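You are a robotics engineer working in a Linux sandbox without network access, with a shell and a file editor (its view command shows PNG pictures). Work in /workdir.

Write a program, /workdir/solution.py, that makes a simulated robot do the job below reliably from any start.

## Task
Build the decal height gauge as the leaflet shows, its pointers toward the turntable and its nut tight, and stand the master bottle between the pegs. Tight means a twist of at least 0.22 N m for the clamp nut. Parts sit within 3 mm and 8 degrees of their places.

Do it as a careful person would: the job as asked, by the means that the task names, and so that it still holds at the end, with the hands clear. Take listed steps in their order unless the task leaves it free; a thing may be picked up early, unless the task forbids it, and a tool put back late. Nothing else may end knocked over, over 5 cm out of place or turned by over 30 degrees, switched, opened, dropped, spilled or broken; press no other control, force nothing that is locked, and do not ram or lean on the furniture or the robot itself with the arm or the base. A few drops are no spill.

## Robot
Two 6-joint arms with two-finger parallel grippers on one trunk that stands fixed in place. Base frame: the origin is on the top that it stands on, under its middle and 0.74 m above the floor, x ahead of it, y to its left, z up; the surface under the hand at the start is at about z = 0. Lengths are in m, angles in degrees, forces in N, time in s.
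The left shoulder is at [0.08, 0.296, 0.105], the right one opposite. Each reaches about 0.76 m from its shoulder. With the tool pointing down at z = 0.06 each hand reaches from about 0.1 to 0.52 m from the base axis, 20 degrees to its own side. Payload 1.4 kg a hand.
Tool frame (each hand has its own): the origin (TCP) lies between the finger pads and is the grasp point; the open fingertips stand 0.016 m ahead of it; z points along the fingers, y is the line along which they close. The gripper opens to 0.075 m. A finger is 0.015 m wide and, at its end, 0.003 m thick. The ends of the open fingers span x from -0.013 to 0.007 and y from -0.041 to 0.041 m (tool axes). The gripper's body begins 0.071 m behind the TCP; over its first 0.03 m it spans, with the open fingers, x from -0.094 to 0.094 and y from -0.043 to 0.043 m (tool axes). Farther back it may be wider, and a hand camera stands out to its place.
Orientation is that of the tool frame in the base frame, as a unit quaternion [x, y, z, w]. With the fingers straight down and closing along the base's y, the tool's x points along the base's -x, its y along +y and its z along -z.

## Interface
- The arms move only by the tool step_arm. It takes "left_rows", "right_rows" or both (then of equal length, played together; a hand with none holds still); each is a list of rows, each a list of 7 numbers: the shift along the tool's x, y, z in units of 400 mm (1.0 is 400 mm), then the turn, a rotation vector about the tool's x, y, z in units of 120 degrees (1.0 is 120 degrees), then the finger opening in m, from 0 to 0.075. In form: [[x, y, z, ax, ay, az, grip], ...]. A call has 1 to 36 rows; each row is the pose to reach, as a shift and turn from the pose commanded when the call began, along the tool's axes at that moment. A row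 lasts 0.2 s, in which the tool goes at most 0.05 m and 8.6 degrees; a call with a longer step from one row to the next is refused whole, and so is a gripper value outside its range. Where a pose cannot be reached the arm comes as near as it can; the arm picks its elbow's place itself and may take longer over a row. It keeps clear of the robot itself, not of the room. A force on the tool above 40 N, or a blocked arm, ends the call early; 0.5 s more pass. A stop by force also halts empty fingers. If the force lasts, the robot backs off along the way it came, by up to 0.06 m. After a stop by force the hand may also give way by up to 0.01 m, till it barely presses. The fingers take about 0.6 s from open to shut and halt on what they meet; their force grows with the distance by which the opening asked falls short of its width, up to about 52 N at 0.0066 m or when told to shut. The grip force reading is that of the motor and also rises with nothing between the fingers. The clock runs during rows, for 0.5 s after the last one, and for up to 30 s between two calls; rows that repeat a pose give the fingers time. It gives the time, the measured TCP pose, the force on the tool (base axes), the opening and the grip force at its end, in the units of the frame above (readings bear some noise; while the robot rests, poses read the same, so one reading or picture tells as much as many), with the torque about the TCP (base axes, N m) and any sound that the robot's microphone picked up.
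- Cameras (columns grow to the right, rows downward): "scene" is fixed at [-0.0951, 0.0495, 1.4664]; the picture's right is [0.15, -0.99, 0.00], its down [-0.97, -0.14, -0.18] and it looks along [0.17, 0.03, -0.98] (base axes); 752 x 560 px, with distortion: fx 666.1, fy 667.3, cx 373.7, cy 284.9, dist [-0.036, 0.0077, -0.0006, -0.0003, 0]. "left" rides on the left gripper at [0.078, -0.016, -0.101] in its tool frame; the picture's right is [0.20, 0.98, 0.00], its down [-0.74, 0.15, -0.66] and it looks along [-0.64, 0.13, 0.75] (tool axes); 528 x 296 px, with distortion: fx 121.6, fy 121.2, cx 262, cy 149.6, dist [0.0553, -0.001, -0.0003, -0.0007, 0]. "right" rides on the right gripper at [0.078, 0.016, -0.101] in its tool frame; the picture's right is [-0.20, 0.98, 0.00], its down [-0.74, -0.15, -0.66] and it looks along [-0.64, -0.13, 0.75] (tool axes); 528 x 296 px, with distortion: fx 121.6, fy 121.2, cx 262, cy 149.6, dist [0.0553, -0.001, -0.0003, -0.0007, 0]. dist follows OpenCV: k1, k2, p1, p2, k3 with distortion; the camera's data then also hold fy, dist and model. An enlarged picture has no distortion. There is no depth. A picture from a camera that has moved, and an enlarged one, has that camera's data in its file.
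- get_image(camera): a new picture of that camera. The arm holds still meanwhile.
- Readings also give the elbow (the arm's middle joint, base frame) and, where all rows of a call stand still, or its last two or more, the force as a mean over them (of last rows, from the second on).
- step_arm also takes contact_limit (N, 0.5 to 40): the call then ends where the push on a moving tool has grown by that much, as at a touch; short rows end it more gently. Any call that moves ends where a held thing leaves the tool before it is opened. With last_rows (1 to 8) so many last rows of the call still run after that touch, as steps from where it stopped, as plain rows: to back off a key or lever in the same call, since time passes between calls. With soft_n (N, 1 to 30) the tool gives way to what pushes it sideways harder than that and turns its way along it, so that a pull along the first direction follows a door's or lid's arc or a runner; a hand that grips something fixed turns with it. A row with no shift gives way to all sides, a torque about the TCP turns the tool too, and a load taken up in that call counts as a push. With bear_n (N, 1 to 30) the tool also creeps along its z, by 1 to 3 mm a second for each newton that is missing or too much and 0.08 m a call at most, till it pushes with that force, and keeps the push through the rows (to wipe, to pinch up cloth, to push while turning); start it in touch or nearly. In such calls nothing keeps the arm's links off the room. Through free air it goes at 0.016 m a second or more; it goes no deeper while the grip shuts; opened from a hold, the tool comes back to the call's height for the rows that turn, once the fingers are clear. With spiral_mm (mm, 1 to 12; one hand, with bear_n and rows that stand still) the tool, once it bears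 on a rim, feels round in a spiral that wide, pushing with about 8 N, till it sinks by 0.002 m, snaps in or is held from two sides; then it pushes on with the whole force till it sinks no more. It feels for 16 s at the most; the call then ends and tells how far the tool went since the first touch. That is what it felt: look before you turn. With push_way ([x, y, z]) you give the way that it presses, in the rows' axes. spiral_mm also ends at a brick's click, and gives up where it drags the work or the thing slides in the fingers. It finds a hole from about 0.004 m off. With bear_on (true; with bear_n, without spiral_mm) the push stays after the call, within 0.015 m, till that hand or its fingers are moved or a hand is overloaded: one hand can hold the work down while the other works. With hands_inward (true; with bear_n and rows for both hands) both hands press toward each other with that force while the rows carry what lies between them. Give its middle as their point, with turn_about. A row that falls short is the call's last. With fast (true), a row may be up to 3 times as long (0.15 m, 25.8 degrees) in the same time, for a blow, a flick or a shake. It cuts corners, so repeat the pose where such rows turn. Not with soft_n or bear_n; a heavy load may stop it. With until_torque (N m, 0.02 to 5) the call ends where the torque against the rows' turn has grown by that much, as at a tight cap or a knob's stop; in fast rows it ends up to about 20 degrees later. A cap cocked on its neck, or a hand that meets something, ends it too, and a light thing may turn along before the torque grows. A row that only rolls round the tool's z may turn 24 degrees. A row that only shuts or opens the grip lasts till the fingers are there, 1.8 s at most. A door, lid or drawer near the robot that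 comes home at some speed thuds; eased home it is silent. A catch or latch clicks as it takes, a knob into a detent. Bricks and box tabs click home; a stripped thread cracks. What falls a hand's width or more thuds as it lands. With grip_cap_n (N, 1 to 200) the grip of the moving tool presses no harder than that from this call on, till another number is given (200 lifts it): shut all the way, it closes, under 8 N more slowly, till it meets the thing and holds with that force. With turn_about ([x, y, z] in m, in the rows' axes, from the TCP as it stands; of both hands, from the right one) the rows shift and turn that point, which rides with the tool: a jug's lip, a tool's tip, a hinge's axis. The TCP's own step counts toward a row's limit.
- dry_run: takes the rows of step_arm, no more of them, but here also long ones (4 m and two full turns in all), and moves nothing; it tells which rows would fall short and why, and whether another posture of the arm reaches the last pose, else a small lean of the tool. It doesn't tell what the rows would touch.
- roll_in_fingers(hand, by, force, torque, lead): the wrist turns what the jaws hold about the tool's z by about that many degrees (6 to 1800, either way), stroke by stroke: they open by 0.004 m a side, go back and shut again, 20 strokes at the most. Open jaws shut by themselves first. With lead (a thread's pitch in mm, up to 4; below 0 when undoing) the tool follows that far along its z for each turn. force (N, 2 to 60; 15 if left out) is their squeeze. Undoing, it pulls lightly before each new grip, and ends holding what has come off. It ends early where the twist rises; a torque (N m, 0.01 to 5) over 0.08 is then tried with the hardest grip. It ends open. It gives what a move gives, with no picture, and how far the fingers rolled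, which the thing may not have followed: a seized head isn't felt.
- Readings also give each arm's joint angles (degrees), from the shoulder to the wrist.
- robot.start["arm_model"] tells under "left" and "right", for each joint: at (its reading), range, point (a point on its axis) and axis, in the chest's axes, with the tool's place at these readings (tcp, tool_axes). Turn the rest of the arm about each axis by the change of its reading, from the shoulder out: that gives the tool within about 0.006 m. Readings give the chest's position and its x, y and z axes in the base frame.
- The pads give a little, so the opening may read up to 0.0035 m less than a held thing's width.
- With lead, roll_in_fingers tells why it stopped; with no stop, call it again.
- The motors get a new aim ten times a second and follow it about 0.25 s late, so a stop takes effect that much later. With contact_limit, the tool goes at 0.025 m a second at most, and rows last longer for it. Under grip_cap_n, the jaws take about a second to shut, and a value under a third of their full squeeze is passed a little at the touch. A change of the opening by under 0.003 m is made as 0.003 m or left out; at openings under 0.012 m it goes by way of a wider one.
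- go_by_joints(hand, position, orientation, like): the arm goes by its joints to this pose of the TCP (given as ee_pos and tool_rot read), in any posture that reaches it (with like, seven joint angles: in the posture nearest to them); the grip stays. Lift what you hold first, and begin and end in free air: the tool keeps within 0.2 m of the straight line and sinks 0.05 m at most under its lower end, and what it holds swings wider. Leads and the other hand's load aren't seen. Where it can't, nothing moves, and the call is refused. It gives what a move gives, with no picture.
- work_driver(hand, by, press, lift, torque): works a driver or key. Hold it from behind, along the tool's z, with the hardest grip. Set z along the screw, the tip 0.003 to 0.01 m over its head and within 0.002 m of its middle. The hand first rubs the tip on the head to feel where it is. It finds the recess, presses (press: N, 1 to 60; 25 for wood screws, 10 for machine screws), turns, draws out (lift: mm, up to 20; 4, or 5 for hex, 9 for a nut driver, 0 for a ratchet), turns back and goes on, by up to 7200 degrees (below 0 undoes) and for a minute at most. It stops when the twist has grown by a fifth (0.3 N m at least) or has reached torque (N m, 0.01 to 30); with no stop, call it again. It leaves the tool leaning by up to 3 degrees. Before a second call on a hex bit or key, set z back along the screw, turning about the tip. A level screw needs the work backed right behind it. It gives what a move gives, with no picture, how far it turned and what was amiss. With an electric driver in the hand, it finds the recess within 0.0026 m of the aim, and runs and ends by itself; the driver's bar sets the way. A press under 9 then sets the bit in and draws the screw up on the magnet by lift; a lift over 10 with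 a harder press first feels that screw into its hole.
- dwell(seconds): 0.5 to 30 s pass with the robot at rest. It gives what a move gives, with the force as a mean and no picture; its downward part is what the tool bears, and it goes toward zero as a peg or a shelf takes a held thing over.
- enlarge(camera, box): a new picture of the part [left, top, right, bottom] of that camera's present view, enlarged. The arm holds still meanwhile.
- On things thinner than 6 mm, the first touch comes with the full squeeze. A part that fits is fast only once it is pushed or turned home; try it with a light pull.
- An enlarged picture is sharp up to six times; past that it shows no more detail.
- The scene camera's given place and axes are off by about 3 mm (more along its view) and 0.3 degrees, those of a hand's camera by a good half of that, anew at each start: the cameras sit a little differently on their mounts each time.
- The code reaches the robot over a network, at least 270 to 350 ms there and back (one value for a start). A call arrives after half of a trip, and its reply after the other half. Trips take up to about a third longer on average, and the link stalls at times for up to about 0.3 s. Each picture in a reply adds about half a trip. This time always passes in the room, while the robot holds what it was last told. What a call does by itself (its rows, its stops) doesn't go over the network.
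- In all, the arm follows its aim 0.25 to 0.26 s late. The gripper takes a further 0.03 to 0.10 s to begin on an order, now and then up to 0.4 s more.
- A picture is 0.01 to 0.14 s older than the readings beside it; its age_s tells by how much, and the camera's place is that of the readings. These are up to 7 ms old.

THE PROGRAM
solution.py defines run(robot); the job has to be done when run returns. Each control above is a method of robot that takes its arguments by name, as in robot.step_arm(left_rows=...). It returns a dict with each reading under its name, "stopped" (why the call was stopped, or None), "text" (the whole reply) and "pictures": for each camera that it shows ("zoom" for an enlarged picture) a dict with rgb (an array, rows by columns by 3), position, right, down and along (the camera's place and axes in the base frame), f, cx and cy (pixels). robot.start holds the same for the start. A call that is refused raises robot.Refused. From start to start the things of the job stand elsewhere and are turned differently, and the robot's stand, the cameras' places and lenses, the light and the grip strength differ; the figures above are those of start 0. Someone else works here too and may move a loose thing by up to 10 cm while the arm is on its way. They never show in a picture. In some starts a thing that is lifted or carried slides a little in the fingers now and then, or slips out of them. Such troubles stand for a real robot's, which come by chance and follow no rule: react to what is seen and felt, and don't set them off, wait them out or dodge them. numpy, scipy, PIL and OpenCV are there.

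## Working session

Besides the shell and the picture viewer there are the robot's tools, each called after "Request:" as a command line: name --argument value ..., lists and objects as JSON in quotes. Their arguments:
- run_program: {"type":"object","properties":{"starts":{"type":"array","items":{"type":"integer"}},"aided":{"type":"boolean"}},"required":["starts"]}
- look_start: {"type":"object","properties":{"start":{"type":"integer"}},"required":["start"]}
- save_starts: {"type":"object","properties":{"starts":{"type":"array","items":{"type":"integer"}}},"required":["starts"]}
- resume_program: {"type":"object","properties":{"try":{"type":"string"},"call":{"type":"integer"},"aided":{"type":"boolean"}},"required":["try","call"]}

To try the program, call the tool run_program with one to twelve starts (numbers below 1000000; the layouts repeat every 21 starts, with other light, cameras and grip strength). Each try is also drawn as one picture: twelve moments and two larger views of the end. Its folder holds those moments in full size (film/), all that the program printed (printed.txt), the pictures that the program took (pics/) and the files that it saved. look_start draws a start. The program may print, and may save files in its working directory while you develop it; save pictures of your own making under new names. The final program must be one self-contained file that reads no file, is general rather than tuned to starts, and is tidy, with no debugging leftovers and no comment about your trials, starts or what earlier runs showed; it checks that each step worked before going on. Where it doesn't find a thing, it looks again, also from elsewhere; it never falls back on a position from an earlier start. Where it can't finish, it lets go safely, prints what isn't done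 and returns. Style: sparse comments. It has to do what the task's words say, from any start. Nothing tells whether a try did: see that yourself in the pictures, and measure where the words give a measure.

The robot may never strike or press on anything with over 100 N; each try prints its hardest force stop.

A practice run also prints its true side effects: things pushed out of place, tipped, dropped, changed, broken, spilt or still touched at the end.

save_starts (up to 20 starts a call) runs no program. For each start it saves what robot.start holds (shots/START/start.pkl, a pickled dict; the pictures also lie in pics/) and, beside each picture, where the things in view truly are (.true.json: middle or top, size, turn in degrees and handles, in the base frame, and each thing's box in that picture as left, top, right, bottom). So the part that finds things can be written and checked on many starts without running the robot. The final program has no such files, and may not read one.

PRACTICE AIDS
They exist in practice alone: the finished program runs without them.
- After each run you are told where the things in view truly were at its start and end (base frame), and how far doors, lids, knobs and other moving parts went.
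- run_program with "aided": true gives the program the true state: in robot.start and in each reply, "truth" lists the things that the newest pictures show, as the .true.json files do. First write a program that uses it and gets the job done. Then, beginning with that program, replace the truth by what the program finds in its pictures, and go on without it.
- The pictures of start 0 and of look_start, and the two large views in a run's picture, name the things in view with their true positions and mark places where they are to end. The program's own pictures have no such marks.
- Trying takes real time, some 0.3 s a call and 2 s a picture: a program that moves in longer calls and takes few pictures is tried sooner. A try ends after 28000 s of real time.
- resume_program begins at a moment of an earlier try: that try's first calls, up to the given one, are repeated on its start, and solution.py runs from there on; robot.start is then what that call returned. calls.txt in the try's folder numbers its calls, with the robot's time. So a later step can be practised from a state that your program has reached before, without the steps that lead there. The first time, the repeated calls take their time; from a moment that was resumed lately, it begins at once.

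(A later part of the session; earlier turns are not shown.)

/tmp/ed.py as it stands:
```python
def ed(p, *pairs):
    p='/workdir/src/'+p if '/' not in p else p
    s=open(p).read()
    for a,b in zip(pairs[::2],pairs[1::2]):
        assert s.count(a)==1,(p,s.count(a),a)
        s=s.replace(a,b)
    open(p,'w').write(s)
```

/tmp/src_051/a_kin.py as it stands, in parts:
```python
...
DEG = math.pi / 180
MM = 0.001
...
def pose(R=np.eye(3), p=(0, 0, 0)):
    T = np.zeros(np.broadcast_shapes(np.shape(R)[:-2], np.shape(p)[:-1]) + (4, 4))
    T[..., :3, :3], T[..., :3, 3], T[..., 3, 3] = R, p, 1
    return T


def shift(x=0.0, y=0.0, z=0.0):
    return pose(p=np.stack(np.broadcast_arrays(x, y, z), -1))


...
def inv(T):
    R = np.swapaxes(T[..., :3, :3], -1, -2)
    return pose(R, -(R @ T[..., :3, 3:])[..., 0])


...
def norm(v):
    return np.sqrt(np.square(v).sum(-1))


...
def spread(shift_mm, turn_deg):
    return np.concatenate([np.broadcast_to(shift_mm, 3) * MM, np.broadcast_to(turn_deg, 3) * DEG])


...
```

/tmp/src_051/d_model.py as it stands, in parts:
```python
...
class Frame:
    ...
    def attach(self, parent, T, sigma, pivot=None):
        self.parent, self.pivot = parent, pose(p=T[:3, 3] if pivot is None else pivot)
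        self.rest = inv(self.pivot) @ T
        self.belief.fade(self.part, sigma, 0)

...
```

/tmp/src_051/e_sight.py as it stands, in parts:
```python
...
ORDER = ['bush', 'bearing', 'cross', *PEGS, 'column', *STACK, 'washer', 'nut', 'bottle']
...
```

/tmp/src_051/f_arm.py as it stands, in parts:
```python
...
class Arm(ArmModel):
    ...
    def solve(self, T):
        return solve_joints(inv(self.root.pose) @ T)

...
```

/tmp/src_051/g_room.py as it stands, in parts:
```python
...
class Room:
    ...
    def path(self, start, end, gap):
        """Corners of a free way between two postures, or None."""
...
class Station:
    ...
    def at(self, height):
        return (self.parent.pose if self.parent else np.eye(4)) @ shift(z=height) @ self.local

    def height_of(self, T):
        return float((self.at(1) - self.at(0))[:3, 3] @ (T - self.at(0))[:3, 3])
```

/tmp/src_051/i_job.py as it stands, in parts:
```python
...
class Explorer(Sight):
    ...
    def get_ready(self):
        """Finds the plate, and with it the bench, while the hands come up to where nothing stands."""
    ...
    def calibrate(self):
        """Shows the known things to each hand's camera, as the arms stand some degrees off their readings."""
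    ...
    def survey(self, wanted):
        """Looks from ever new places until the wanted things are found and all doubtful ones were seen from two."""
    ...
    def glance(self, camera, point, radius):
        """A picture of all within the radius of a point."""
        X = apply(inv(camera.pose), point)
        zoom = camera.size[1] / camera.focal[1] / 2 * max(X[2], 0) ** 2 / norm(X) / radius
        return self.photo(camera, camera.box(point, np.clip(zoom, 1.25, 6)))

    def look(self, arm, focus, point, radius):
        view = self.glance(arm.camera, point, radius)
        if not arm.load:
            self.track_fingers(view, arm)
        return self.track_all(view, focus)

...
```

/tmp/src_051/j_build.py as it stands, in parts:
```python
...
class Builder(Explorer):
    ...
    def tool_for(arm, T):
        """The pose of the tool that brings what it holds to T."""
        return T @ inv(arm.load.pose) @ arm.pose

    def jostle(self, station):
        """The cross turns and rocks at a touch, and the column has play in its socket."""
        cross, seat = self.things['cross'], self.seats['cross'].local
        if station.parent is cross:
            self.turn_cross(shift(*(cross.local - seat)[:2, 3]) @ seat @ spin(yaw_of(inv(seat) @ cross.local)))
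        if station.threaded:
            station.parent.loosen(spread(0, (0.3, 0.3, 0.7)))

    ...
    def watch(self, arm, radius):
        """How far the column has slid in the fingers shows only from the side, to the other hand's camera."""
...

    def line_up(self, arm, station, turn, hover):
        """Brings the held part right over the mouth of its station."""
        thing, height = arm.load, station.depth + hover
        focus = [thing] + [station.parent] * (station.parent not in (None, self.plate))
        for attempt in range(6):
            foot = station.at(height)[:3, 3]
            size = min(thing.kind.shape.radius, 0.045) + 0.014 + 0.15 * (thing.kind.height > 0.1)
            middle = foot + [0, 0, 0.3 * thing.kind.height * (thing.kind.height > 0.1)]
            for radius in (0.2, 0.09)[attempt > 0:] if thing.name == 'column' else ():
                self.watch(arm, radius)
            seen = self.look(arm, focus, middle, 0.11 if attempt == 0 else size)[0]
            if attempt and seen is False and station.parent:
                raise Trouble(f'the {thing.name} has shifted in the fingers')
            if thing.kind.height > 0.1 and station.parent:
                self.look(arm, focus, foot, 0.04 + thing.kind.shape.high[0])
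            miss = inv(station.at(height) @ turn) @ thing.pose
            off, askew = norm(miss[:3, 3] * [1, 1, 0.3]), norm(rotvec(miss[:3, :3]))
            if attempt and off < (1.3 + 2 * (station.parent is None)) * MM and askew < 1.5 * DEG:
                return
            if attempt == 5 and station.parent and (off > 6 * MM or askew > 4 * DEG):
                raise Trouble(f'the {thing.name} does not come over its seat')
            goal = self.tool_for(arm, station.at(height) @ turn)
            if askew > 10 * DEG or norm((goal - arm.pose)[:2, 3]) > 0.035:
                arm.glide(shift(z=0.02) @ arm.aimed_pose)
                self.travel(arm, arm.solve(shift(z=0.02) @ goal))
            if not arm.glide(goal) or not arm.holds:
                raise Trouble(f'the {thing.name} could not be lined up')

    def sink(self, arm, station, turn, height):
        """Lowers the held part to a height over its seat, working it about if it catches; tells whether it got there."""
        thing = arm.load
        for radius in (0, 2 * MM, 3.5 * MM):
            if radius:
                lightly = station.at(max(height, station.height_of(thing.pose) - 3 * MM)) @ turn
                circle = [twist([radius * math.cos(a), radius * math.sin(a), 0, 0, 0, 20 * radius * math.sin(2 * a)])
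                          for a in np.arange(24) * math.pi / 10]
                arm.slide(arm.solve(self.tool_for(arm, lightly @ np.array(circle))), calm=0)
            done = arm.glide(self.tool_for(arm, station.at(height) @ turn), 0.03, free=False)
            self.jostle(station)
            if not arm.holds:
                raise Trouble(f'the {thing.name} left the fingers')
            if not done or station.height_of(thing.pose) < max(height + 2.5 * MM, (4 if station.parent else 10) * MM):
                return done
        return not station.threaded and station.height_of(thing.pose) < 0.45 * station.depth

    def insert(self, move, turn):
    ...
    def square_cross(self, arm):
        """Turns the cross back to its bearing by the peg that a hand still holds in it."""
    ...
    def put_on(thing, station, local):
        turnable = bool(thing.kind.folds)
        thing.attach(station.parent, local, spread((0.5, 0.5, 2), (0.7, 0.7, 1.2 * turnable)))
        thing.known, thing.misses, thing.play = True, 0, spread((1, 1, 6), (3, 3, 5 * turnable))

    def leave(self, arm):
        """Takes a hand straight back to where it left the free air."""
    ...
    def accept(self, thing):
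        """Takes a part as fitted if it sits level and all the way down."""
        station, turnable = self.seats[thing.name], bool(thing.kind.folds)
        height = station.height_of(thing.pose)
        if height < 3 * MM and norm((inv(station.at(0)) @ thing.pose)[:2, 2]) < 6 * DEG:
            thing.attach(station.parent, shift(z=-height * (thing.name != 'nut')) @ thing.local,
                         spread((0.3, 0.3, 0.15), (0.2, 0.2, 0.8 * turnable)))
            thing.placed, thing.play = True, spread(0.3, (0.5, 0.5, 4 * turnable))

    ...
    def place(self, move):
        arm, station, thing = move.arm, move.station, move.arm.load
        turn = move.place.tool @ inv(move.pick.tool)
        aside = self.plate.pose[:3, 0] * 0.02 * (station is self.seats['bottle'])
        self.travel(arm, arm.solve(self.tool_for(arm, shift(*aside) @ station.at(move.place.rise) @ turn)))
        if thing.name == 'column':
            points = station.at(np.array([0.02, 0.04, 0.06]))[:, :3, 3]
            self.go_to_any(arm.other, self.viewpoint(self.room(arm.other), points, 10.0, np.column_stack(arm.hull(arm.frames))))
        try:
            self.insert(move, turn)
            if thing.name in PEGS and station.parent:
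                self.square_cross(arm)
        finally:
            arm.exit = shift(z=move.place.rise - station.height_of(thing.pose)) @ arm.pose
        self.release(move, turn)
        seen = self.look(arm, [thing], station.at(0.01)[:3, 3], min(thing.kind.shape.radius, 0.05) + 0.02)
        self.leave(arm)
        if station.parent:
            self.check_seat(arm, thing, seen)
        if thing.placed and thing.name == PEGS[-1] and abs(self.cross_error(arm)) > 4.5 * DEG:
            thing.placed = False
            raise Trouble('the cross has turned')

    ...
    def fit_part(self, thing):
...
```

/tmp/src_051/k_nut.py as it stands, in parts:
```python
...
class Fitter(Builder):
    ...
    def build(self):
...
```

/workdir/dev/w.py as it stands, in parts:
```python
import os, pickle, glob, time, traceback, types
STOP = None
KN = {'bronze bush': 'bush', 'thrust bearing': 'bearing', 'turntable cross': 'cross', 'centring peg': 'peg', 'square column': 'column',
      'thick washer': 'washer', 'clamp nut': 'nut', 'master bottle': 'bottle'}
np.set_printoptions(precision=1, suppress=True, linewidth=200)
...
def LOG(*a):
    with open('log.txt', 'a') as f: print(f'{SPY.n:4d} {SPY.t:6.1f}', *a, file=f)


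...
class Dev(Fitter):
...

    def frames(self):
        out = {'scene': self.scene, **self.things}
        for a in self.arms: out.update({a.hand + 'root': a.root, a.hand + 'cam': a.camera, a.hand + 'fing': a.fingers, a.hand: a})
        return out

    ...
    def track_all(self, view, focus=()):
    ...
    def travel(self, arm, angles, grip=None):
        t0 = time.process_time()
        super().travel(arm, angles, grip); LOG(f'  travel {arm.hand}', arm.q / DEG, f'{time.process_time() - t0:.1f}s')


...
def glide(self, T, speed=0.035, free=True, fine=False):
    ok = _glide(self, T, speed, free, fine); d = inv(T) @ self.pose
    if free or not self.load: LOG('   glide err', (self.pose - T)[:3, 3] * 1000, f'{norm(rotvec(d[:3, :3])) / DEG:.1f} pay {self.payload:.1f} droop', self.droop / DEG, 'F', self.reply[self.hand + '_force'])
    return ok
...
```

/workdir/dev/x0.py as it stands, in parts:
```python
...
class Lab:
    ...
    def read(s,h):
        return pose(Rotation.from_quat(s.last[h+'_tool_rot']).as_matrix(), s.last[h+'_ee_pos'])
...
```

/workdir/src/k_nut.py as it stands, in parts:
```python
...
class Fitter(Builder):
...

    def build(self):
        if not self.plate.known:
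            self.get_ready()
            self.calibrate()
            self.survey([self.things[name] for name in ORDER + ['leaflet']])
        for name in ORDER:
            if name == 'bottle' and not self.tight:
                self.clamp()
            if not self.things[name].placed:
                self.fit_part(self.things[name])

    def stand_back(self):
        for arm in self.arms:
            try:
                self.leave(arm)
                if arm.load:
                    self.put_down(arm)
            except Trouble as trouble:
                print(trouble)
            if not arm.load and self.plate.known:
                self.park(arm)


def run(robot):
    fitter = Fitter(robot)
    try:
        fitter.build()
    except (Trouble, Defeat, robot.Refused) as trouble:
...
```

```bash
cd /workdir; python - <<'E'
import sys; sys.path.insert(0,'/tmp')
from ed import ed
ed('j_build.py', """    def line_up(self, arm, station, turn, hover):
""", """    def view_bottle(self, arm):
        \"\"\"The hand at its cap hardly sees where the bottle's foot is; the other cameras do.\"\"\"
        views = (arm.other.camera, 0.09, 0.2), (self.scene, 0.08, 0.13), (arm.other.camera, 0.04, 0.1)
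        return [self.track_all(self.glance(camera, self.seats['bottle'].at(height)[:3, 3], radius), [self.things['bottle']])[0]
                for camera, height, radius in views]

    def centre_bottle(self, arm, turn):
        \"\"\"The pegs leave the bottle more play than its place allows.\"\"\"
        station, bottle = self.seats['bottle'], arm.load
        for allowed in (1.0, 1.2, 1.4, 1.6):
            self.look(arm, [bottle], station.at(0.06)[:3, 3], 0.2)
            self.view_bottle(arm)
            if norm((inv(station.at(0)) @ bottle.pose)[:2, 3]) < allowed * MM:
                return
            arm.glide(self.tool_for(arm, station.at(0.005) @ turn))
            self.sink(arm, station, turn, -MM)

    def line_up(self, arm, station, turn, hover):
""",
"""                self.watch(arm, radius)
            seen =""", """                self.watch(arm, radius)
            if attempt and station is self.seats['bottle']:
                self.view_bottle(arm)
            seen =""",
"""        turnable = bool(thing.kind.folds)
        thing.attach(station.parent, local, spread((0.5, 0.5, 2), (0.7, 0.7, 1.2 * turnable)))
        thing.known, thing.misses, thing.play = True, 0, spread((1, 1, 6), (3, 3, 5 * turnable))
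""", """        turnable = bool(thing.kind.folds)
        sigma = spread((2.5, 2.5, 0.3), (0.2, 0.2, 0)) if thing.name == 'bottle' else spread((0.5, 0.5, 2), (0.7, 0.7, 1.2 * turnable))
        thing.attach(station.parent, local, sigma)
        thing.known, thing.misses, thing.play = True, 0, spread((1, 1, 6), (3, 3, 5 * turnable))
""",
"""        \"\"\"Takes a part as fitted if it sits level and all the way down.\"\"\"
        station, turnable = self.seats[thing.name], bool(thing.kind.folds)
        height = station.height_of(thing.pose)
        if height < 3 * MM and norm((inv(station.at(0)) @ thing.pose)[:2, 2]) < 6 * DEG:
""", """        \"\"\"Takes a part as fitted if it sits level, centred and all the way down.\"\"\"
        station, turnable = self.seats[thing.name], bool(thing.kind.folds)
        height, miss = station.height_of(thing.pose), inv(station.at(0)) @ thing.pose
        centred = thing.name != 'bottle' or norm(miss[:2, 3]) < 2 * MM
        if height < 3 * MM and norm(miss[:2, 2]) < 6 * DEG and centred:
""",
"""        self.jostle(station)
        if any([*seen, *self.look(""", """        self.jostle(station)
        seen = [*seen, *(self.view_bottle(arm) if thing.name == 'bottle' else ())]
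        if any([*seen, *self.look(""",
"""        aside = self.plate.pose[:3, 0] * 0.02 * (station is self.seats['bottle'])
        self.travel(arm, arm.solve(self.tool_for(arm, shift(*aside) @ station.at(move.place.rise) @ turn)))
        if thing.name == 'column':
""", """        last = station is self.seats['bottle']
        aside = self.plate.pose[:3, 0] * 0.02 * last
        self.travel(arm, arm.solve(self.tool_for(arm, shift(*aside) @ station.at(move.place.rise) @ turn)))
        if thing.name == 'column' or last:
""",
"""                self.square_cross(arm)
        finally:""", """                self.square_cross(arm)
            if last:
                self.centre_bottle(arm, turn)
        finally:""")
s=open('/workdir/dev/w.py').read()
s=s.replace("STOP = None\n","STOP = None\nSHORT = 3\n",1)
s=s.replace("    def frames(self):", '''    def build(self):
        if not SHORT: return super().build()
        if not self.plate.known:
            self.get_ready(); self.calibrate(); self.survey([self.things[name] for name in ORDER + ['leaflet']])
        for name in ORDER[:7]:
            if not self.things[name].placed: self.fit_part(self.things[name])
        for k in range(SHORT):
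            self.things['bottle'].placed = False; self.fit_part(self.things['bottle'])

    def boff(self):
        b = self.things['bottle']; m = inv(self.seats['bottle'].at(0)) @ b.pose
        return f"off {(b.pose - self.seats['bottle'].at(0))[:3, 3] * 1000} mid {(b.middle - self.seats['bottle'].at(0)[:3, 3])[:2] * 1000} tilt {b.pose[:2, 2] / DEG}"

    def view_bottle(self, arm):
        a = self.boff(); out = super().view_bottle(arm); LOG('  VB', out, a, '->', self.boff()); return out

    def check_seat(self, arm, thing, seen=()):
        try: super().check_seat(arm, thing, seen)
        finally:
            if thing.name == 'bottle':
                T = {}
                for c in ('left', 'right', 'scene'):
                    for t in SPY.get_image(camera=c).get('truth') or (): T[t['name']] = t
                tb, tc = T.get('master bottle'), T.get('turntable cross')
                LOG('  BOTTLE', thing.placed, self.boff(), 'TRUE', tb and tc and (np.array(tb['centre'][:2]) - tc['centre'][:2]) * 1000, tb and (tb['centre'], tb['tilt']), tc and tc['centre'])

    def frames(self):''',1)
open('/workdir/dev/w.py','w').write(s)
E
python build.py dev/w.py; python -c "import solution"; rm -rf __pycache__; sed -n 60,210p src/h_plan.py; grep -n "class Station" -A22 src/*.py
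```

```text
def stances(room, kind, stations, tools, slanted=False, uneven=0.1):
    """For each station, and each grasp that works there, the best way to hold the tool."""
    arm, rows, best = room.arm, [], [{} for _ in stations]
    for n, station in enumerate(stations):
        rest = station.at(0)
        top, middle = apply(rest, kind.shape.a)[:, 2].max(), apply(rest, kind.shape.middle)
        for (hold, tilt), base in tools.items():
            for tool in copies(kind, rest, base) @ base:
                T, short = rest @ tool, 0.0
                if abs(T[2, 1]) > uneven or T[2, 2] > 0.1:
                    continue
                if station.threaded and T[2, 2] < -0.45:
                    palm = apply(tool, (0, 0, -0.059))
                    headroom = palm[2] + (palm[:2] @ tool[:2, 2] + 0.004 * abs(T[2, 0])) / T[2, 2] - 0.008
                    short = max(0.0, station.depth - headroom)
                rise = max(station.depth + 0.02, top + 0.012 - T[2, 3] - ((FINGER_END + PAD) @ T[2, :3]).min())
                lever = norm((T[:3, :3] @ PAD + T[:3, 3] - middle)[:2])
                cost = short / 0.03 + 1.2 * (T[2, 0] + 0.15) ** 2 + 1.5 * hold.awkward + 400 * lever ** 2
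                cost += 0.4 * kind.weight * (1 - T[2, 2] ** 2)
                for turn in [0 * EZ] + (slants(kind, rest, T, hold.width) if slanted else []):
                    slant = shift(*PAD) @ pose(rot(turn)) @ shift(*-PAD) if turn.any() else np.eye(4)
                    opening = hold.width + 2 * SPARE + 0.022 * norm(turn)
                    rows.append((n, (hold, tilt), T @ slant, Stance(cost + 7 * norm(turn), tool, short, rise, slant, opening)))
    if not rows:
        return best
    heights = np.array([np.linspace(row[3].short, row[3].rise, 3) for row in rows])
    angles = arm.solve(shift(z=heights) @ np.array([row[2] for row in rows])[:, None])
    ok = np.flatnonzero((arm.leeway(angles).min(1) > 2.5 * DEG) & (np.abs(angles[:, :, 4]) < 70 * DEG).all(1))
    for part in np.array_split(ok, len(ok) // 100 + 1) if len(ok) else ():
        postures = angles[part].reshape(-1, 6)
        gaps = room.gaps(postures, np.repeat([rows[i][3].opening for i in part], 3)).reshape(-1, 3).min(1)
        costs = room.unease(postures).reshape(-1, 3).max(1) + 0.7 * np.maximum(0, 2 - gaps / MM)
        for i, cost in zip(part[gaps > 0.6 * MM], costs[gaps > 0.6 * MM]):
            n, key, T, stance = rows[i]
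            stance = stance._replace(cost=stance.cost + cost, angles=angles[i, 0])
            best[n][key] = cheapest([stance, best[n].get(key, stance)])
    return best


def best_move(arm, picks, places, station):
    return cheapest(Move(picks[key].cost + places[key].cost, arm, key[0], picks[key], places[key], station) for key in places)


def free_stations(sight, room, thing, rest, aside=False):
    """Free places on the bench for a part, in several turns: where both arms reach, or out of their ways."""
    kind, dice = thing.kind, np.random.default_rng(2)
    points = ground((0.25, 0), (0.4, 0.8), 0.03, 0.03).reshape(-1, 3)
    points = points[sight.on_bench(points, 0.06)]
    roots = np.array([arm.origin[:3, 3] for arm in sight.arms])
    reach = norm((points[:, None] - roots)[..., :2])
    rank = reach.max(1) + dice.uniform(0, 0.15, len(points))
    if aside:
        goals = [other.middle for other in sight.known() if other is sight.plate or other.name in ORDER and other is not thing]
        ways = np.vstack([np.linspace(root, goal, 15) for root in roots for goal in goals if norm(goal - root) < 0.76])
        rank = -np.minimum(norm((points[:, None] - ways)[..., :2]).min(1), 0.2) + dice.uniform(0, 0.03, len(points))
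    handy = (reach.min(1) > 0.2) & (reach.min(1) < 0.55) & (norm(points[:, :2]) > 0.14)
    points = points[handy][np.argsort(rank[handy])]
    stations, centred = [], shift(*-apply(rest, kind.shape.middle) * [1, 1, 0]) @ rest
    folds = kind.folds if stands(rest) else 1
    yaws = np.arange(0, 360 / folds, 30) * DEG if folds else [0.0]
    for yaw in yaws:
        T = shift(points[:, 0], points[:, 1]) @ spin(yaw) @ centred
        outline = apply(T, kind.shape.skin[::8]) * [1, 1, 0] + [0, 0, 0.006]
        free = (room.to_things(outline, 0.0, 1.0) > 0.02) & sight.on_bench(outline, 0.03).all(1)
        stations += [Station(U) for U in T[free][:max(5, 24 // len(yaws))]]
    return stations


class Planner:
    """Plans for one part, as if certain others were out of the way."""

    def __init__(self, sight, thing, source, without=()):
        self.sight, self.thing, self.source = sight, thing, source
        self.tools = grasps(thing.kind, source.at(0))
        self.rooms = [Room(sight, arm, alone=True, without=without) for arm in sight.arms]
        self.rooms_after = [Room(sight, arm, alone=True, without=(thing, *without)) for arm in sight.arms]

    def picks(self, slanted):
        found = [stances(room, self.thing.kind, [self.source], self.tools, slanted)[0] for room in self.rooms]
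        return [{key: stance for key, stance in picks.items() if not stance.short} for picks in found]

    def moves(self, picks, stations, tools):
        """For each station the best move that starts with one of each arm's picks."""
        places = [stances(room, self.thing.kind, stations, {key: tools[key] for key in pick})
                  for room, pick in zip(self.rooms_after, picks)]
        return [cheapest(best_move(arm, pick, place[n], station) for arm, pick, place in zip(self.sight.arms, picks, places))
                for n, station in enumerate(stations)]

    def move_toward(self, target, slanted):
        """A move to the target, or to a free place from which the part can get there."""
        kind, picks = self.thing.kind, self.picks(slanted)
        best = self.moves(picks, [target], self.tools)[0]
        for rest in kind.rests[:1 if stands(self.source.at(0)) else 2]:
            if best.cost > 8 and any(picks):
                stations, tools = free_stations(self.sight, self.rooms_after[0], self.thing, rest), grasps(kind, rest)
                ends = [stances(room, kind, [target], tools)[0] for room in self.rooms_after]
                for first, second in zip(self.moves(picks, stations, self.tools), self.moves(ends, stations, tools)):
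                    best = cheapest([best, first._replace(cost=first.cost + second.cost + 2)])
        return best

    def move_aside(self):
        stations = free_stations(self.sight, self.rooms_after[0], self.thing, np.eye(4), True)
        moves = self.moves(self.picks(False), stations, self.tools)
        return cheapest(move._replace(cost=move.cost + 0.1 * n) for n, move in enumerate(moves))

    def cramp(self, room, outlines):
        """How hard a part with each of these outlines is to get at: far out, or close to things or to the robot."""
        reach = np.min([norm((outlines.mean(1) - arm.origin[:3, 3])[:, :2]) for arm in self.sight.arms], 0)
        free = np.minimum(room.to_things(outlines, 0.0, 1.0), clearance(outlines, np.eye(4), FEET).min(1) - 0.04)
        return 40 * np.maximum(reach - 0.42, 0) + 70 * np.maximum(0.03 - free, 0)

    def pulls(self, room):
        """Ways to shift a part with the shut fingertips: in its hole if it is flat, else from behind it."""
        arm, kind, rest = room.arm, self.thing.kind, self.source.at(0)
        outline, out = apply(rest, kind.shape.skin[::4]) + [0, 0, 0.004], rest[:2, 3] - arm.origin[:2, 3]
        bearing, flat = math.atan2(out[1], out[0]), stands(rest) and kind.height < 1.3 * kind.grips[0].width
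        tilt, heading, roll = np.reshape(np.meshgrid((10, 25, 35, 42, 48, 53, 57), (0, -15, 15, -30, 30, -70, 70), (-90, 0, 90)), (3, -1))
        tools = aimed(bearing + heading * DEG, tilt * DEG) @ spin(roll * DEG) @ shift(*-FINGERTIP)
        fingers = apply(tools, np.vstack([FINGER_POINTS, FINGER_POINTS * [1, -1, 1]]))
        ways = np.vstack([turns(2, bearing + np.arange(16) * math.pi / 8)[..., 0] * length for length in (0.1, 0.065, 0.03)])
        gains, found = self.cramp(room, outline[None]) - self.cramp(room, outline + ways[:, None]), []
        need = min(room.to_things(outline[None], 0.0, 1.0)[0] - MM, 2 * MM)
        for gain, way in zip(np.sort(gains)[::-1], ways[np.argsort(gains)[::-1]]):
            steps = np.vstack([0.025 * EZ, np.linspace(0 * way, way, 5), way + 0.025 * EZ])
            swept = outline + steps[2:6, None]
            if len(found) > 5 or room.to_things(swept, 0.0, 1.0).min() < need or not self.sight.on_bench(swept, 0.01).all():
                continue
            spots, ahead = apply(rest, (0, 0, kind.height - 4 * MM)), way / norm(way)
            if not flat:
                spots = np.append(apply(rest, kind.shape.middle)[:2], apply(rest, kind.shape.a)[:, 2].min() + 7 * MM)
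                front = np.where(fingers[..., 2] + spots[2] < outline[:, 2].max(), fingers @ ahead, 0).max(1)
                spots = spots - np.outer(front + ((spots - outline) @ ahead).max() + 4 * MM, ahead)
            T = pose(p=spots) @ tools
            angles = arm.solve(pose(p=steps) @ T[:, None])
            fit = np.flatnonzero(arm.leeway(angles).min(1) > 2.5 * DEG)
            if len(fit):
                fit = fit[room.gaps(angles[fit].reshape(-1, 6), 0.0, None, True).reshape(-1, 7).min(1) > 1.5 * MM]
            if len(fit):
                costs = room.unease(angles[fit].reshape(-1, 6)).reshape(-1, 7).max(1) + tilt[fit] / 20
                k, cost = fit[costs.argmin()], costs.min() + 12 - gain + 15 * (gain < 1) + 4 * (not flat)
                found.append(Pull(cost, arm, shift(*-rest[:3, 3]) @ T[k], way, angles[k, 1]))
        return found

    def plan(self, target):
        """The next step that brings the part nearer to its target."""
        best = self.move_toward(target, False)
        if best.cost > 10 and not self.source.depth:
            best = cheapest([best, self.move_toward(target, True)])
        if best.cost > 14 and not self.source.depth:
            best = cheapest([best, *(pull for room in self.rooms_after for pull in self.pulls(room))])
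        return best
src/g_room.py:149:class Station:
src/g_room.py-150-    """Where a part rests, on what, how far it must rise to come free, and whether it is threaded on the column."""
src/g_room.py-151-
src/g_room.py-152-    def __init__(self, local, parent=None, depth=0.0, threaded=False):
src/g_room.py-153-        self.local, self.parent, self.depth, self.threaded = local, parent, depth, threaded
src/g_room.py-154-
src/g_room.py-155-    def at(self, height):
src/g_room.py-156-        return (self.parent.pose if self.parent else np.eye(4)) @ shift(z=height) @ self.local
src/g_room.py-157-
src/g_room.py-158-    def height_of(self, T):
src/g_room.py-159-        return float((self.at(1) - self.at(0))[:3, 3] @ (T - self.at(0))[:3, 3])
```

Request:
run_program --starts '[2057,2060,2062,2063,2066,2067,2068,2069,2070,2071,2072,2073]' --aided true

```text
start 2057: the program ran to its end; ended at 1526 s after 686 calls; force stops 0; side effects: gauge bottle is still touched; picture: runs/052_start2057/film.png
truly, at the start (base frame, m): thrust bearing middle [0.685, 0.197, 0.006], turned 98.0 degrees; turntable cross middle [0.548, 0.446, 0.007], turned -57.0 degrees; centring peg middle [0.701, 0.478, 0.014], turned -11.0 degrees; centring peg middle [0.663, 0.338, 0.017], turned -135.0 degrees; centring peg middle [0.631, 0.306, 0.017], turned -135.0 degrees; centring peg middle [0.531, 0.213, 0.007], turned 114.0 degrees; square column middle [0.504, 0.206, 0.103], turned -138.0 degrees; yellow spacer middle [0.243, -0.206, 0.008], turned -94.0 degrees; yellow pointer middle [0.145, 0.034, 0.006], turned 142.0 degrees; green spacer middle [-0.016, -0.084, 0.014], turned -48.0 degrees; green pointer middle [0.165, -0.169, 0.006], turned 115.0 degrees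; orange spacer middle [0.176, 0.118, 0.023], turned 41.0 degrees; orange pointer middle [0.243, 0.035, 0.006], turned 112.0 degrees; purple spacer middle [0.011, 0.149, 0.01], turned 45.0 degrees; purple pointer middle [0.197, -0.102, 0.006], turned 117.0 degrees; thick washer middle [0.33, -0.137, 0.005], turned 78.0 degrees
truly, at the end (base frame, m): bronze bush middle [0.4, 0.194, 0.023], turned -44.0 degrees; turntable cross middle [0.4, 0.194, 0.03], turned -134.0 degrees; centring peg middle [0.399, 0.236, 0.039], turned -56.0 degrees; centring peg middle [0.357, 0.194, 0.039], turned -145.0 degrees; centring peg middle [0.443, 0.194, 0.039], turned -147.0 degrees; square column middle [0.451, 0.489, 0.103], turned -90.0 degrees; yellow pointer middle [0.145, 0.034, 0.006], turned 142.0 degrees; green spacer middle [-0.016, -0.084, 0.014], turned -48.0 degrees; green pointer middle [0.165, -0.169, 0.006], turned 115.0 degrees; orange spacer middle [0.176, 0.118, 0.023], turned 41.0 degrees; orange pointer middle [0.243, 0.035, 0.006], turned 112.0 degrees; purple spacer middle [0.011, 0.149, 0.01], turned 45.0 degrees; purple pointer middle [0.197, -0.102, 0.006], turned 117.0 degrees; master bottle middle [0.327, 0.17, 0.252], turned -119.0 degrees
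the bottle did not come up
the bottle is not on its seat
the bottle is not on its seat
the bottle is not on its seat
the bottle did not come up
the right arm was stopped on its way
the right arm was stopped on its way
the right arm was stopped on its way
the right arm was stopped on its way
the right arm was stopped on its way
the right arm was stopped on its way
the right arm was stopped on its way
the right arm was stopped on its way
the right arm was stopped on its way
the right arm was stopped on its way
the right arm was stopped on its way
the right arm was stopped on its way
Defeat('the bottle could not be fitted')
the right arm was stopped on its way

start 2060: the program ran to its end; ended at 814 s after 417 calls; force stops 0; side effects: none; picture: runs/052_start2060/film.png
truly, at the start (base frame, m): bronze bush middle [0.516, 0.138, 0.011], turned 173.0 degrees; thrust bearing middle [0.482, 0.391, 0.006], turned -72.0 degrees; turntable cross middle [0.769, 0.151, 0.007], turned 67.0 degrees; centring peg middle [0.695, 0.369, 0.017], turned -135.0 degrees; centring peg middle [0.663, 0.338, 0.017], turned -135.0 degrees; centring peg middle [0.631, 0.306, 0.017], turned -135.0 degrees; centring peg middle [0.599, 0.274, 0.017], turned -135.0 degrees; square column middle [0.28, -0.181, 0.103], turned -100.0 degrees; yellow spacer middle [0.264, 0.087, 0.008], turned -137.0 degrees; yellow pointer middle [0.193, 0.011, 0.006], turned 123.0 degrees; green spacer middle [0.215, -0.194, 0.014], turned 134.0 degrees; green pointer middle [0.076, -0.13, 0.006], turned 139.0 degrees; orange spacer middle [0.075, 0.059, 0.023], turned 147.0 degrees; orange pointer middle [0.263, 0.018, 0.006], turned 133.0 degrees; purple spacer middle [0.462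, 0.015, 0.01], turned 120.0 degrees; purple pointer middle [0.126, -0.044, 0.006], turned 169.0 degrees
truly, at the end (base frame, m): turntable cross middle [0.398, 0.195, 0.03], turned 46.0 degrees; centring peg middle [0.355, 0.194, 0.039], turned -141.0 degrees; centring peg middle [0.398, 0.238, 0.039], turned -149.0 degrees; centring peg middle [0.399, 0.152, 0.039], turned -165.0 degrees; square column middle [0.28, -0.181, 0.103], turned -100.0 degrees; yellow spacer middle [0.264, 0.087, 0.008], turned -137.0 degrees; yellow pointer middle [0.193, 0.011, 0.006], turned 123.0 degrees; green spacer middle [0.215, -0.194, 0.014], turned 134.0 degrees; green pointer middle [0.076, -0.13, 0.006], turned 139.0 degrees; orange spacer middle [0.075, 0.059, 0.023], turned 147.0 degrees; orange pointer middle [0.263, 0.018, 0.006], turned 133.0 degrees; purple spacer middle [0.462, 0.015, 0.01], turned 120.0 degrees; purple pointer middle [0.126, -0.044, 0.006], turned 169.0 degrees; thick washer middle [0.365, -0.114, 0.005], turned 149.0 degrees; master bottle middle [0.399, 0.195, 0.141], turned 129.0 degrees; clamp nut middle [0.245, -0.126, 0.01], turned -152.0 degrees
DONE

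start 2062: the program ran to its end; ended at 895 s after 477 calls; force stops 0; side effects: none; picture: runs/052_start2062/film.png
truly, at the start (base frame, m): bronze bush middle [0.624, 0.581, 0.011], turned -112.0 degrees; thrust bearing middle [0.295, 0.327, 0.006], turned 177.0 degrees; turntable cross middle [0.408, 0.433, 0.007], turned -102.0 degrees; centring peg middle [0.672, 0.519, 0.014], turned -95.0 degrees; centring peg middle [0.663, 0.338, 0.017], turned -135.0 degrees; centring peg middle [0.631, 0.306, 0.017], turned -135.0 degrees; centring peg middle [0.599, 0.274, 0.017], turned -135.0 degrees; square column middle [0.482, 0.058, 0.103], turned -125.0 degrees; yellow spacer middle [0.104, 0.12, 0.008], turned -88.0 degrees; yellow pointer middle [0.212, -0.014, 0.006], turned 136.0 degrees; green spacer middle [0.353, -0.128, 0.014], turned 37.0 degrees; green pointer middle [0.072, -0.109, 0.006], turned 134.0 degrees; orange spacer middle [0.325, 0.244, 0.023], turned 113.0 degrees; orange pointer middle [0.219, 0.132, 0.006], turned 115.0 degrees; purple spacer middle [0.446, 0.005, 0.01], turned 71.0 degrees; purple pointer middle [0.267, 0.0, 0.006], turned 133.0 degrees
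truly, at the end (base frame, m): turntable cross middle [0.399, 0.195, 0.03], turned -133.0 degrees; centring peg middle [0.355, 0.193, 0.039], turned -140.0 degrees; centring peg middle [0.397, 0.238, 0.039], turned -159.0 degrees; square column middle [0.482, 0.058, 0.103], turned -125.0 degrees; yellow spacer middle [0.104, 0.12, 0.008], turned -88.0 degrees; yellow pointer middle [0.212, -0.014, 0.006], turned 136.0 degrees; green spacer middle [0.353, -0.128, 0.014], turned 37.0 degrees; green pointer middle [0.072, -0.109, 0.006], turned 134.0 degrees; orange spacer middle [0.325, 0.244, 0.023], turned 113.0 degrees; orange pointer middle [0.219, 0.132, 0.006], turned 115.0 degrees; purple spacer middle [0.446, 0.005, 0.01], turned 71.0 degrees; purple pointer middle [0.267, 0.0, 0.006], turned 133.0 degrees; thick washer middle [0.261, -0.196, 0.005], turned -151.0 degrees; master bottle middle [0.397, 0.195, 0.141], turned -158.0 degrees; clamp nut middle [0.246, -0.121, 0.01], turned -128.0 degrees; gauge leaflet middle [0.523, -0.152, 0.133], turned -134.0 degrees
the left arm was stopped on its way
DONE

start 2063: the program ran to its end; ended at 816 s after 411 calls; force stops 0; side effects: none; picture: runs/052_start2063/film.png
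truly, at the start (base frame, m): bronze bush middle [0.316, -0.159, 0.011], turned 151.0 degrees; thrust bearing middle [0.0, -0.138, 0.006], turned -12.0 degrees; turntable cross middle [0.126, -0.13, 0.007], turned -123.0 degrees; centring peg middle [-0.003, 0.08, 0.017], turned 0.0 degrees; centring peg middle [0.042, 0.08, 0.017], turned 0.0 degrees; centring peg middle [0.087, 0.08, 0.017], turned 0.0 degrees; centring peg middle [0.177, -0.007, 0.014], turned 147.0 degrees; square column middle [0.542, -0.159, 0.103], turned -89.0 degrees; yellow spacer middle [0.422, 0.125, 0.008], turned 145.0 degrees; yellow pointer middle [0.608, 0.036, 0.006], turned -91.0 degrees; green spacer middle [0.381, -0.211, 0.014], turned 9.0 degrees; green pointer middle [0.72, 0.128, 0.006], turned -95.0 degrees; orange spacer middle [0.65, 0.196, 0.023], turned 58.0 degrees; orange pointer middle [0.525, -0.078, 0.006], turned -82.0 degrees; purple spacer middle [0.592, -0.207, 0.01], turned 126.0 degrees; purple pointer middle [0.694, -0.079, 0.006], turned -69.0 degrees
truly, at the end (base frame, m): thrust bearing middle [0.33, -0.005, 0.018], turned 78.0 degrees; turntable cross middle [0.33, -0.005, 0.03], turned 0.0 degrees; centring peg middle [0.36, 0.025, 0.039], turned -60.0 degrees; centring peg middle [0.299, -0.036, 0.039], turned 11.0 degrees; centring peg middle [0.36, -0.035, 0.039], turned 31.0 degrees; centring peg middle [0.299, 0.025, 0.039], turned 163.0 degrees; square column middle [0.542, -0.159, 0.103], turned -89.0 degrees; yellow spacer middle [0.422, 0.125, 0.008], turned 145.0 degrees; yellow pointer middle [0.608, 0.036, 0.006], turned -91.0 degrees; green spacer middle [0.329, -0.243, 0.014], turned 10.0 degrees; green pointer middle [0.72,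 0.128, 0.006], turned -95.0 degrees; orange spacer middle [0.65, 0.196, 0.023], turned 58.0 degrees; orange pointer middle [0.525, -0.078, 0.006], turned -82.0 degrees; purple spacer middle [0.592, -0.207, 0.01], turned 126.0 degrees; purple pointer middle [0.694, -0.079, 0.006], turned -69.0 degrees; thick washer middle [0.47, 0.19, 0.005], turned -147.0 degrees
DONE

start 2066: the simulator could not run this start; take another

start 2067: the program ran to its end; ended at 843 s after 427 calls; force stops 0; side effects: none; picture: runs/052_start2067/film.png
truly, at the start (base frame, m): bronze bush middle [0.196, 0.597, 0.011], turned 132.0 degrees; thrust bearing middle [0.592, 0.352, 0.006], turned 83.0 degrees; turntable cross middle [0.099, 0.588, 0.007], turned -172.0 degrees; centring peg middle [0.291, 0.612, 0.014], turned -37.0 degrees; centring peg middle [0.38, 0.558, 0.017], turned -90.0 degrees; centring peg middle [0.38, 0.513, 0.017], turned -90.0 degrees; centring peg middle [0.38, 0.468, 0.017], turned -90.0 degrees; square column middle [0.38, 0.124, 0.103], turned -106.0 degrees; yellow spacer middle [0.2, -0.113, 0.008], turned 29.0 degrees; yellow pointer middle [0.345, -0.008, 0.006], turned 169.0 degrees; green spacer middle [0.139, 0.2, 0.014], turned -125.0 degrees; green pointer middle [0.45, -0.093, 0.006], turned 179.0 degrees; orange spacer middle [0.208, 0.024, 0.023], turned -108.0 degrees; orange pointer middle [0.293, 0.058, 0.006], turned 164.0 degrees; purple spacer middle [0.318, -0.166, 0.01], turned -139.0 degrees; purple pointer middle [0.287, -0.081, 0.006], turned -168.0 degrees
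truly, at the end (base frame, m): turntable cross middle [0.295, 0.271, 0.03], turned 97.0 degrees; centring peg middle [0.26, 0.297, 0.039], turned -116.0 degrees; centring peg middle [0.269, 0.237, 0.039], turned -126.0 degrees; centring peg middle [0.328, 0.244, 0.039], turned -126.0 degrees; square column middle [0.38, 0.124, 0.103], turned -106.0 degrees; yellow spacer middle [0.2, -0.113, 0.008], turned 29.0 degrees; yellow pointer middle [0.345, -0.008, 0.006], turned 169.0 degrees; green spacer middle [0.139, 0.2, 0.014], turned -125.0 degrees; green pointer middle [0.45, -0.093, 0.006], turned 179.0 degrees; orange spacer middle [0.208, 0.024, 0.023], turned -108.0 degrees; orange pointer middle [0.293, 0.058, 0.006], turned 164.0 degrees; purple spacer middle [0.318, -0.166, 0.01], turned -139.0 degrees; purple pointer middle [0.287, -0.081, 0.006], turned -168.0 degrees; thick washer middle [0.047, 0.152, 0.005], turned 45.0 degrees; master bottle middle [0.295, 0.272, 0.141], turned -88.0 degrees; clamp nut middle [0.462, -0.012, 0.01], turned -59.0 degrees
the bottle is not on its seat
DONE

start 2068: the program ran to its end; ended at 998 s after 511 calls; force stops 0; side effects: none; picture: runs/052_start2068/film.png
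truly, at the start (base frame, m): bronze bush middle [0.702, 0.286, 0.011], turned -4.0 degrees; thrust bearing middle [0.718, 0.213, 0.006], turned 130.0 degrees; turntable cross middle [0.604, 0.48, 0.007], turned -156.0 degrees; centring peg middle [0.768, 0.401, 0.014], turned 169.0 degrees; centring peg middle [0.663, 0.338, 0.017], turned -135.0 degrees; centring peg middle [0.631, 0.306, 0.017], turned -135.0 degrees; centring peg middle [0.599, 0.274, 0.017], turned -135.0 degrees; square column middle [0.48, 0.423, 0.01], turned 35.0 degrees; yellow pointer middle [0.164, 0.019, 0.006], turned 133.0 degrees; green spacer middle [0.476, 0.033, 0.014], turned 32.0 degrees; green pointer middle [0.182, -0.175, 0.006], turned 152.0 degrees; orange spacer middle [0.083, -0.063, 0.023], turned 31.0 degrees; orange pointer middle [0.249, 0.013, 0.006], turned 146.0 degrees; purple spacer middle [0.041, -0.092, 0.01], turned 34.0 degrees; purple pointer middle [0.137, -0.035, 0.006], turned 121.0 degrees; thick washer middle [0.422, -0.047, 0.005], turned -172.0 degrees
truly, at the end (base frame, m): turntable cross middle [0.398, 0.195, 0.03], turned 134.0 degrees; centring peg middle [0.441, 0.194, 0.039], turned 50.0 degrees; centring peg middle [0.397, 0.152, 0.039], turned -166.0 degrees; centring peg middle [0.399, 0.237, 0.039], turned -150.0 degrees; centring peg middle [0.355, 0.196, 0.039], turned -149.0 degrees; square column middle [0.48, 0.423, 0.01], turned 35.0 degrees; yellow spacer middle [0.207, 0.206, 0.008], turned 148.0 degrees; yellow pointer middle [0.166, 0.02, 0.006], turned 138.0 degrees; green spacer middle [0.476, 0.033, 0.014], turned 32.0 degrees; green pointer middle [0.182, -0.175, 0.006], turned 152.0 degrees; orange spacer middle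 [0.083, -0.063, 0.023], turned 31.0 degrees; orange pointer middle [0.249, 0.013, 0.006], turned 146.0 degrees; purple spacer middle [0.041, -0.092, 0.01], turned 34.0 degrees; purple pointer middle [0.137, -0.035, 0.006], turned 121.0 degrees; thick washer middle [0.422, -0.047, 0.005], turned -172.0 degrees; master bottle middle [0.398, 0.194, 0.141], turned -154.0 degrees
the peg 4 is held askew
DONE

start 2069: the program ran to its end; ended at 826 s after 415 calls; force stops 0; side effects: none; picture: runs/052_start2069/film.png
truly, at the start (base frame, m): bronze bush middle [0.043, -0.06, 0.011], turned 3.0 degrees; thrust bearing middle [0.297, 0.197, 0.006], turned 4.0 degrees; turntable cross middle [0.152, -0.125, 0.007], turned -175.0 degrees; centring peg middle [0.38, 0.203, 0.017], turned -90.0 degrees; centring peg middle [0.38, 0.158, 0.017], turned -90.0 degrees; centring peg middle [0.38, 0.113, 0.017], turned -90.0 degrees; centring peg middle [0.38, 0.068, 0.017], turned -90.0 degrees; square column middle [0.12, -0.375, 0.103], turned 174.0 degrees; yellow spacer middle [0.12, -0.567, 0.008], turned -24.0 degrees; yellow pointer middle [0.249, -0.413, 0.006], turned -164.0 degrees; green spacer middle [0.227, -0.65, 0.014], turned -105.0 degrees; green pointer middle [0.244, -0.566, 0.006], turned -168.0 degrees; orange spacer middle [0.311, -0.298, 0.023], turned -162.0 degrees; orange pointer middle [0.325, -0.345, 0.006], turned -180.0 degrees; purple spacer middle [0.437, -0.592, 0.01], turned -3.0 degrees; purple pointer middle [0.35, -0.497, 0.006], turned -167.0 degrees
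truly, at the end (base frame, m): thrust bearing middle [0.295, -0.13, 0.018], turned -26.0 degrees; turntable cross middle [0.295, -0.13, 0.03], turned 89.0 degrees; centring peg middle [0.264, -0.161, 0.039], turned -143.0 degrees; centring peg middle [0.265, -0.1, 0.039], turned -120.0 degrees; centring peg middle [0.326, -0.101, 0.039], turned -122.0 degrees; centring peg middle [0.325, -0.161, 0.039], turned -106.0 degrees; square column middle [0.12, -0.375, 0.103], turned 174.0 degrees; yellow spacer middle [0.12, -0.567, 0.008], turned -24.0 degrees; yellow pointer middle [0.249, -0.413, 0.006], turned -164.0 degrees; green spacer middle [0.227, -0.65, 0.014], turned -105.0 degrees; green pointer middle [0.244, -0.566, 0.006], turned -168.0 degrees; orange spacer middle [0.311, -0.298, 0.023], turned -162.0 degrees; orange pointer middle [0.325, -0.345, 0.006], turned -180.0 degrees; purple spacer middle [0.437, -0.592, 0.01], turned -3.0 degrees; purple pointer middle [0.35, -0.497, 0.006], turned -167.0 degrees; thick washer middle [0.456, -0.261, 0.005], turned -174.0 degrees
DONE

start 2070: the program ran to its end; ended at 787 s after 399 calls; force stops 0; side effects: none; picture: runs/052_start2070/film.png
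truly, at the start (base frame, m): bronze bush middle [0.469, -0.25, 0.011], turned -8.0 degrees; thrust bearing middle [0.287, 0.013, 0.006], turned -89.0 degrees; turntable cross middle [0.158, -0.007, 0.007], turned 178.0 degrees; centring peg middle [0.25, 0.317, 0.014], turned -167.0 degrees; centring peg middle [0.38, 0.158, 0.017], turned -90.0 degrees; centring peg middle [0.38, 0.113, 0.017], turned -90.0 degrees; centring peg middle [0.38, 0.068, 0.017], turned -90.0 degrees; square column middle [0.163, -0.195, 0.103], turned 85.0 degrees; yellow spacer middle [0.055, -0.479, 0.008], turned -21.0 degrees; yellow pointer middle [0.29, -0.397, 0.006], turned -173.0 degrees; green spacer middle [0.428, -0.158, 0.014], turned -66.0 degrees; green pointer middle [0.264, -0.555, 0.006], turned 174.0 degrees; orange spacer middle [0.486, -0.538, 0.023], turned 70.0 degrees; orange pointer middle [0.325, -0.334, 0.006], turned -177.0 degrees; purple pointer middle [0.45, -0.435, 0.006], turned 6.0 degrees; thick washer middle [0.098, -0.541, 0.005], turned 17.0 degrees
truly, at the end (base frame, m): thrust bearing middle [0.295, -0.13, 0.018], turned -120.0 degrees; turntable cross middle [0.294, -0.131, 0.03], turned 86.0 degrees; centring peg middle [0.326, -0.102, 0.039], turned 85.0 degrees; centring peg middle [0.261, -0.159, 0.039], turned -128.0 degrees; centring peg middle [0.266, -0.098, 0.039], turned -123.0 degrees; centring peg middle [0.322, -0.163, 0.039], turned -109.0 degrees; square column middle [0.163, -0.195, 0.103], turned 85.0 degrees; yellow spacer middle [0.055, -0.479, 0.008], turned -21.0 degrees; yellow pointer middle [0.29, -0.397, 0.006], turned -173.0 degrees; green spacer middle [0.428, -0.158, 0.014], turned -66.0 degrees; green pointer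 middle [0.264, -0.555, 0.006], turned 174.0 degrees; orange spacer middle [0.486, -0.538, 0.023], turned 70.0 degrees; orange pointer middle [0.325, -0.334, 0.006], turned -177.0 degrees; purple spacer middle [0.2, -0.318, 0.01], turned 124.0 degrees; purple pointer middle [0.45, -0.435, 0.006], turned 6.0 degrees; thick washer middle [0.098, -0.541, 0.005], turned 17.0 degrees
DONE

start 2071: the simulator could not run this start; take another

start 2072: the program ran to its end; ended at 782 s after 401 calls; force stops 0; side effects: none; picture: runs/052_start2072/film.png
truly, at the start (base frame, m): bronze bush middle [0.227, 0.466, 0.011], turned -110.0 degrees; thrust bearing middle [0.502, 0.628, 0.006], turned 105.0 degrees; turntable cross middle [0.201, 0.621, 0.007], turned -113.0 degrees; centring peg middle [0.38, 0.603, 0.017], turned -90.0 degrees; centring peg middle [0.38, 0.558, 0.017], turned -90.0 degrees; centring peg middle [0.38, 0.513, 0.017], turned -90.0 degrees; centring peg middle [0.438, 0.366, 0.014], turned -133.0 degrees; square column middle [0.211, 0.124, 0.103], turned -132.0 degrees; yellow spacer middle [0.089, 0.104, 0.008], turned -30.0 degrees; yellow pointer middle [0.342, -0.012, 0.006], turned -161.0 degrees; green spacer middle [0.243, 0.407, 0.014], turned -31.0 degrees; green pointer middle [0.416, -0.144, 0.006], turned 151.0 degrees; orange spacer middle [0.207, -0.147, 0.023], turned 94.0 degrees; orange pointer middle [0.299, 0.069, 0.006], turned -173.0 degrees; purple spacer middle [0.13, 0.217, 0.01], turned 155.0 degrees; purple pointer middle [0.213, -0.012, 0.006], turned -8.0 degrees
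truly, at the end (base frame, m): turntable cross middle [0.294, 0.271, 0.03], turned -176.0 degrees; centring peg middle [0.261, 0.299, 0.039], turned -120.0 degrees; centring peg middle [0.266, 0.238, 0.039], turned -132.0 degrees; square column middle [0.211, 0.124, 0.103], turned -132.0 degrees; yellow spacer middle [0.089, 0.104, 0.008], turned -30.0 degrees; yellow pointer middle [0.342, -0.012, 0.006], turned -161.0 degrees; green spacer middle [0.243, 0.407, 0.014], turned -31.0 degrees; green pointer middle [0.416, -0.144, 0.006], turned 151.0 degrees; orange spacer middle [0.207, -0.147, 0.023], turned 94.0 degrees; orange pointer middle [0.299, 0.069, 0.006], turned -173.0 degrees; purple spacer middle [0.13, 0.217, 0.01], turned 155.0 degrees; purple pointer middle [0.213, -0.012, 0.006], turned -8.0 degrees; thick washer middle [0.403, 0.146, 0.005], turned 40.0 degrees; master bottle middle [0.295, 0.271, 0.141], turned -139.0 degrees; clamp nut middle [0.468, -0.008, 0.01], turned -81.0 degrees
the bottle is not on its seat
DONE

start 2073: the simulator could not run this start; take another
```

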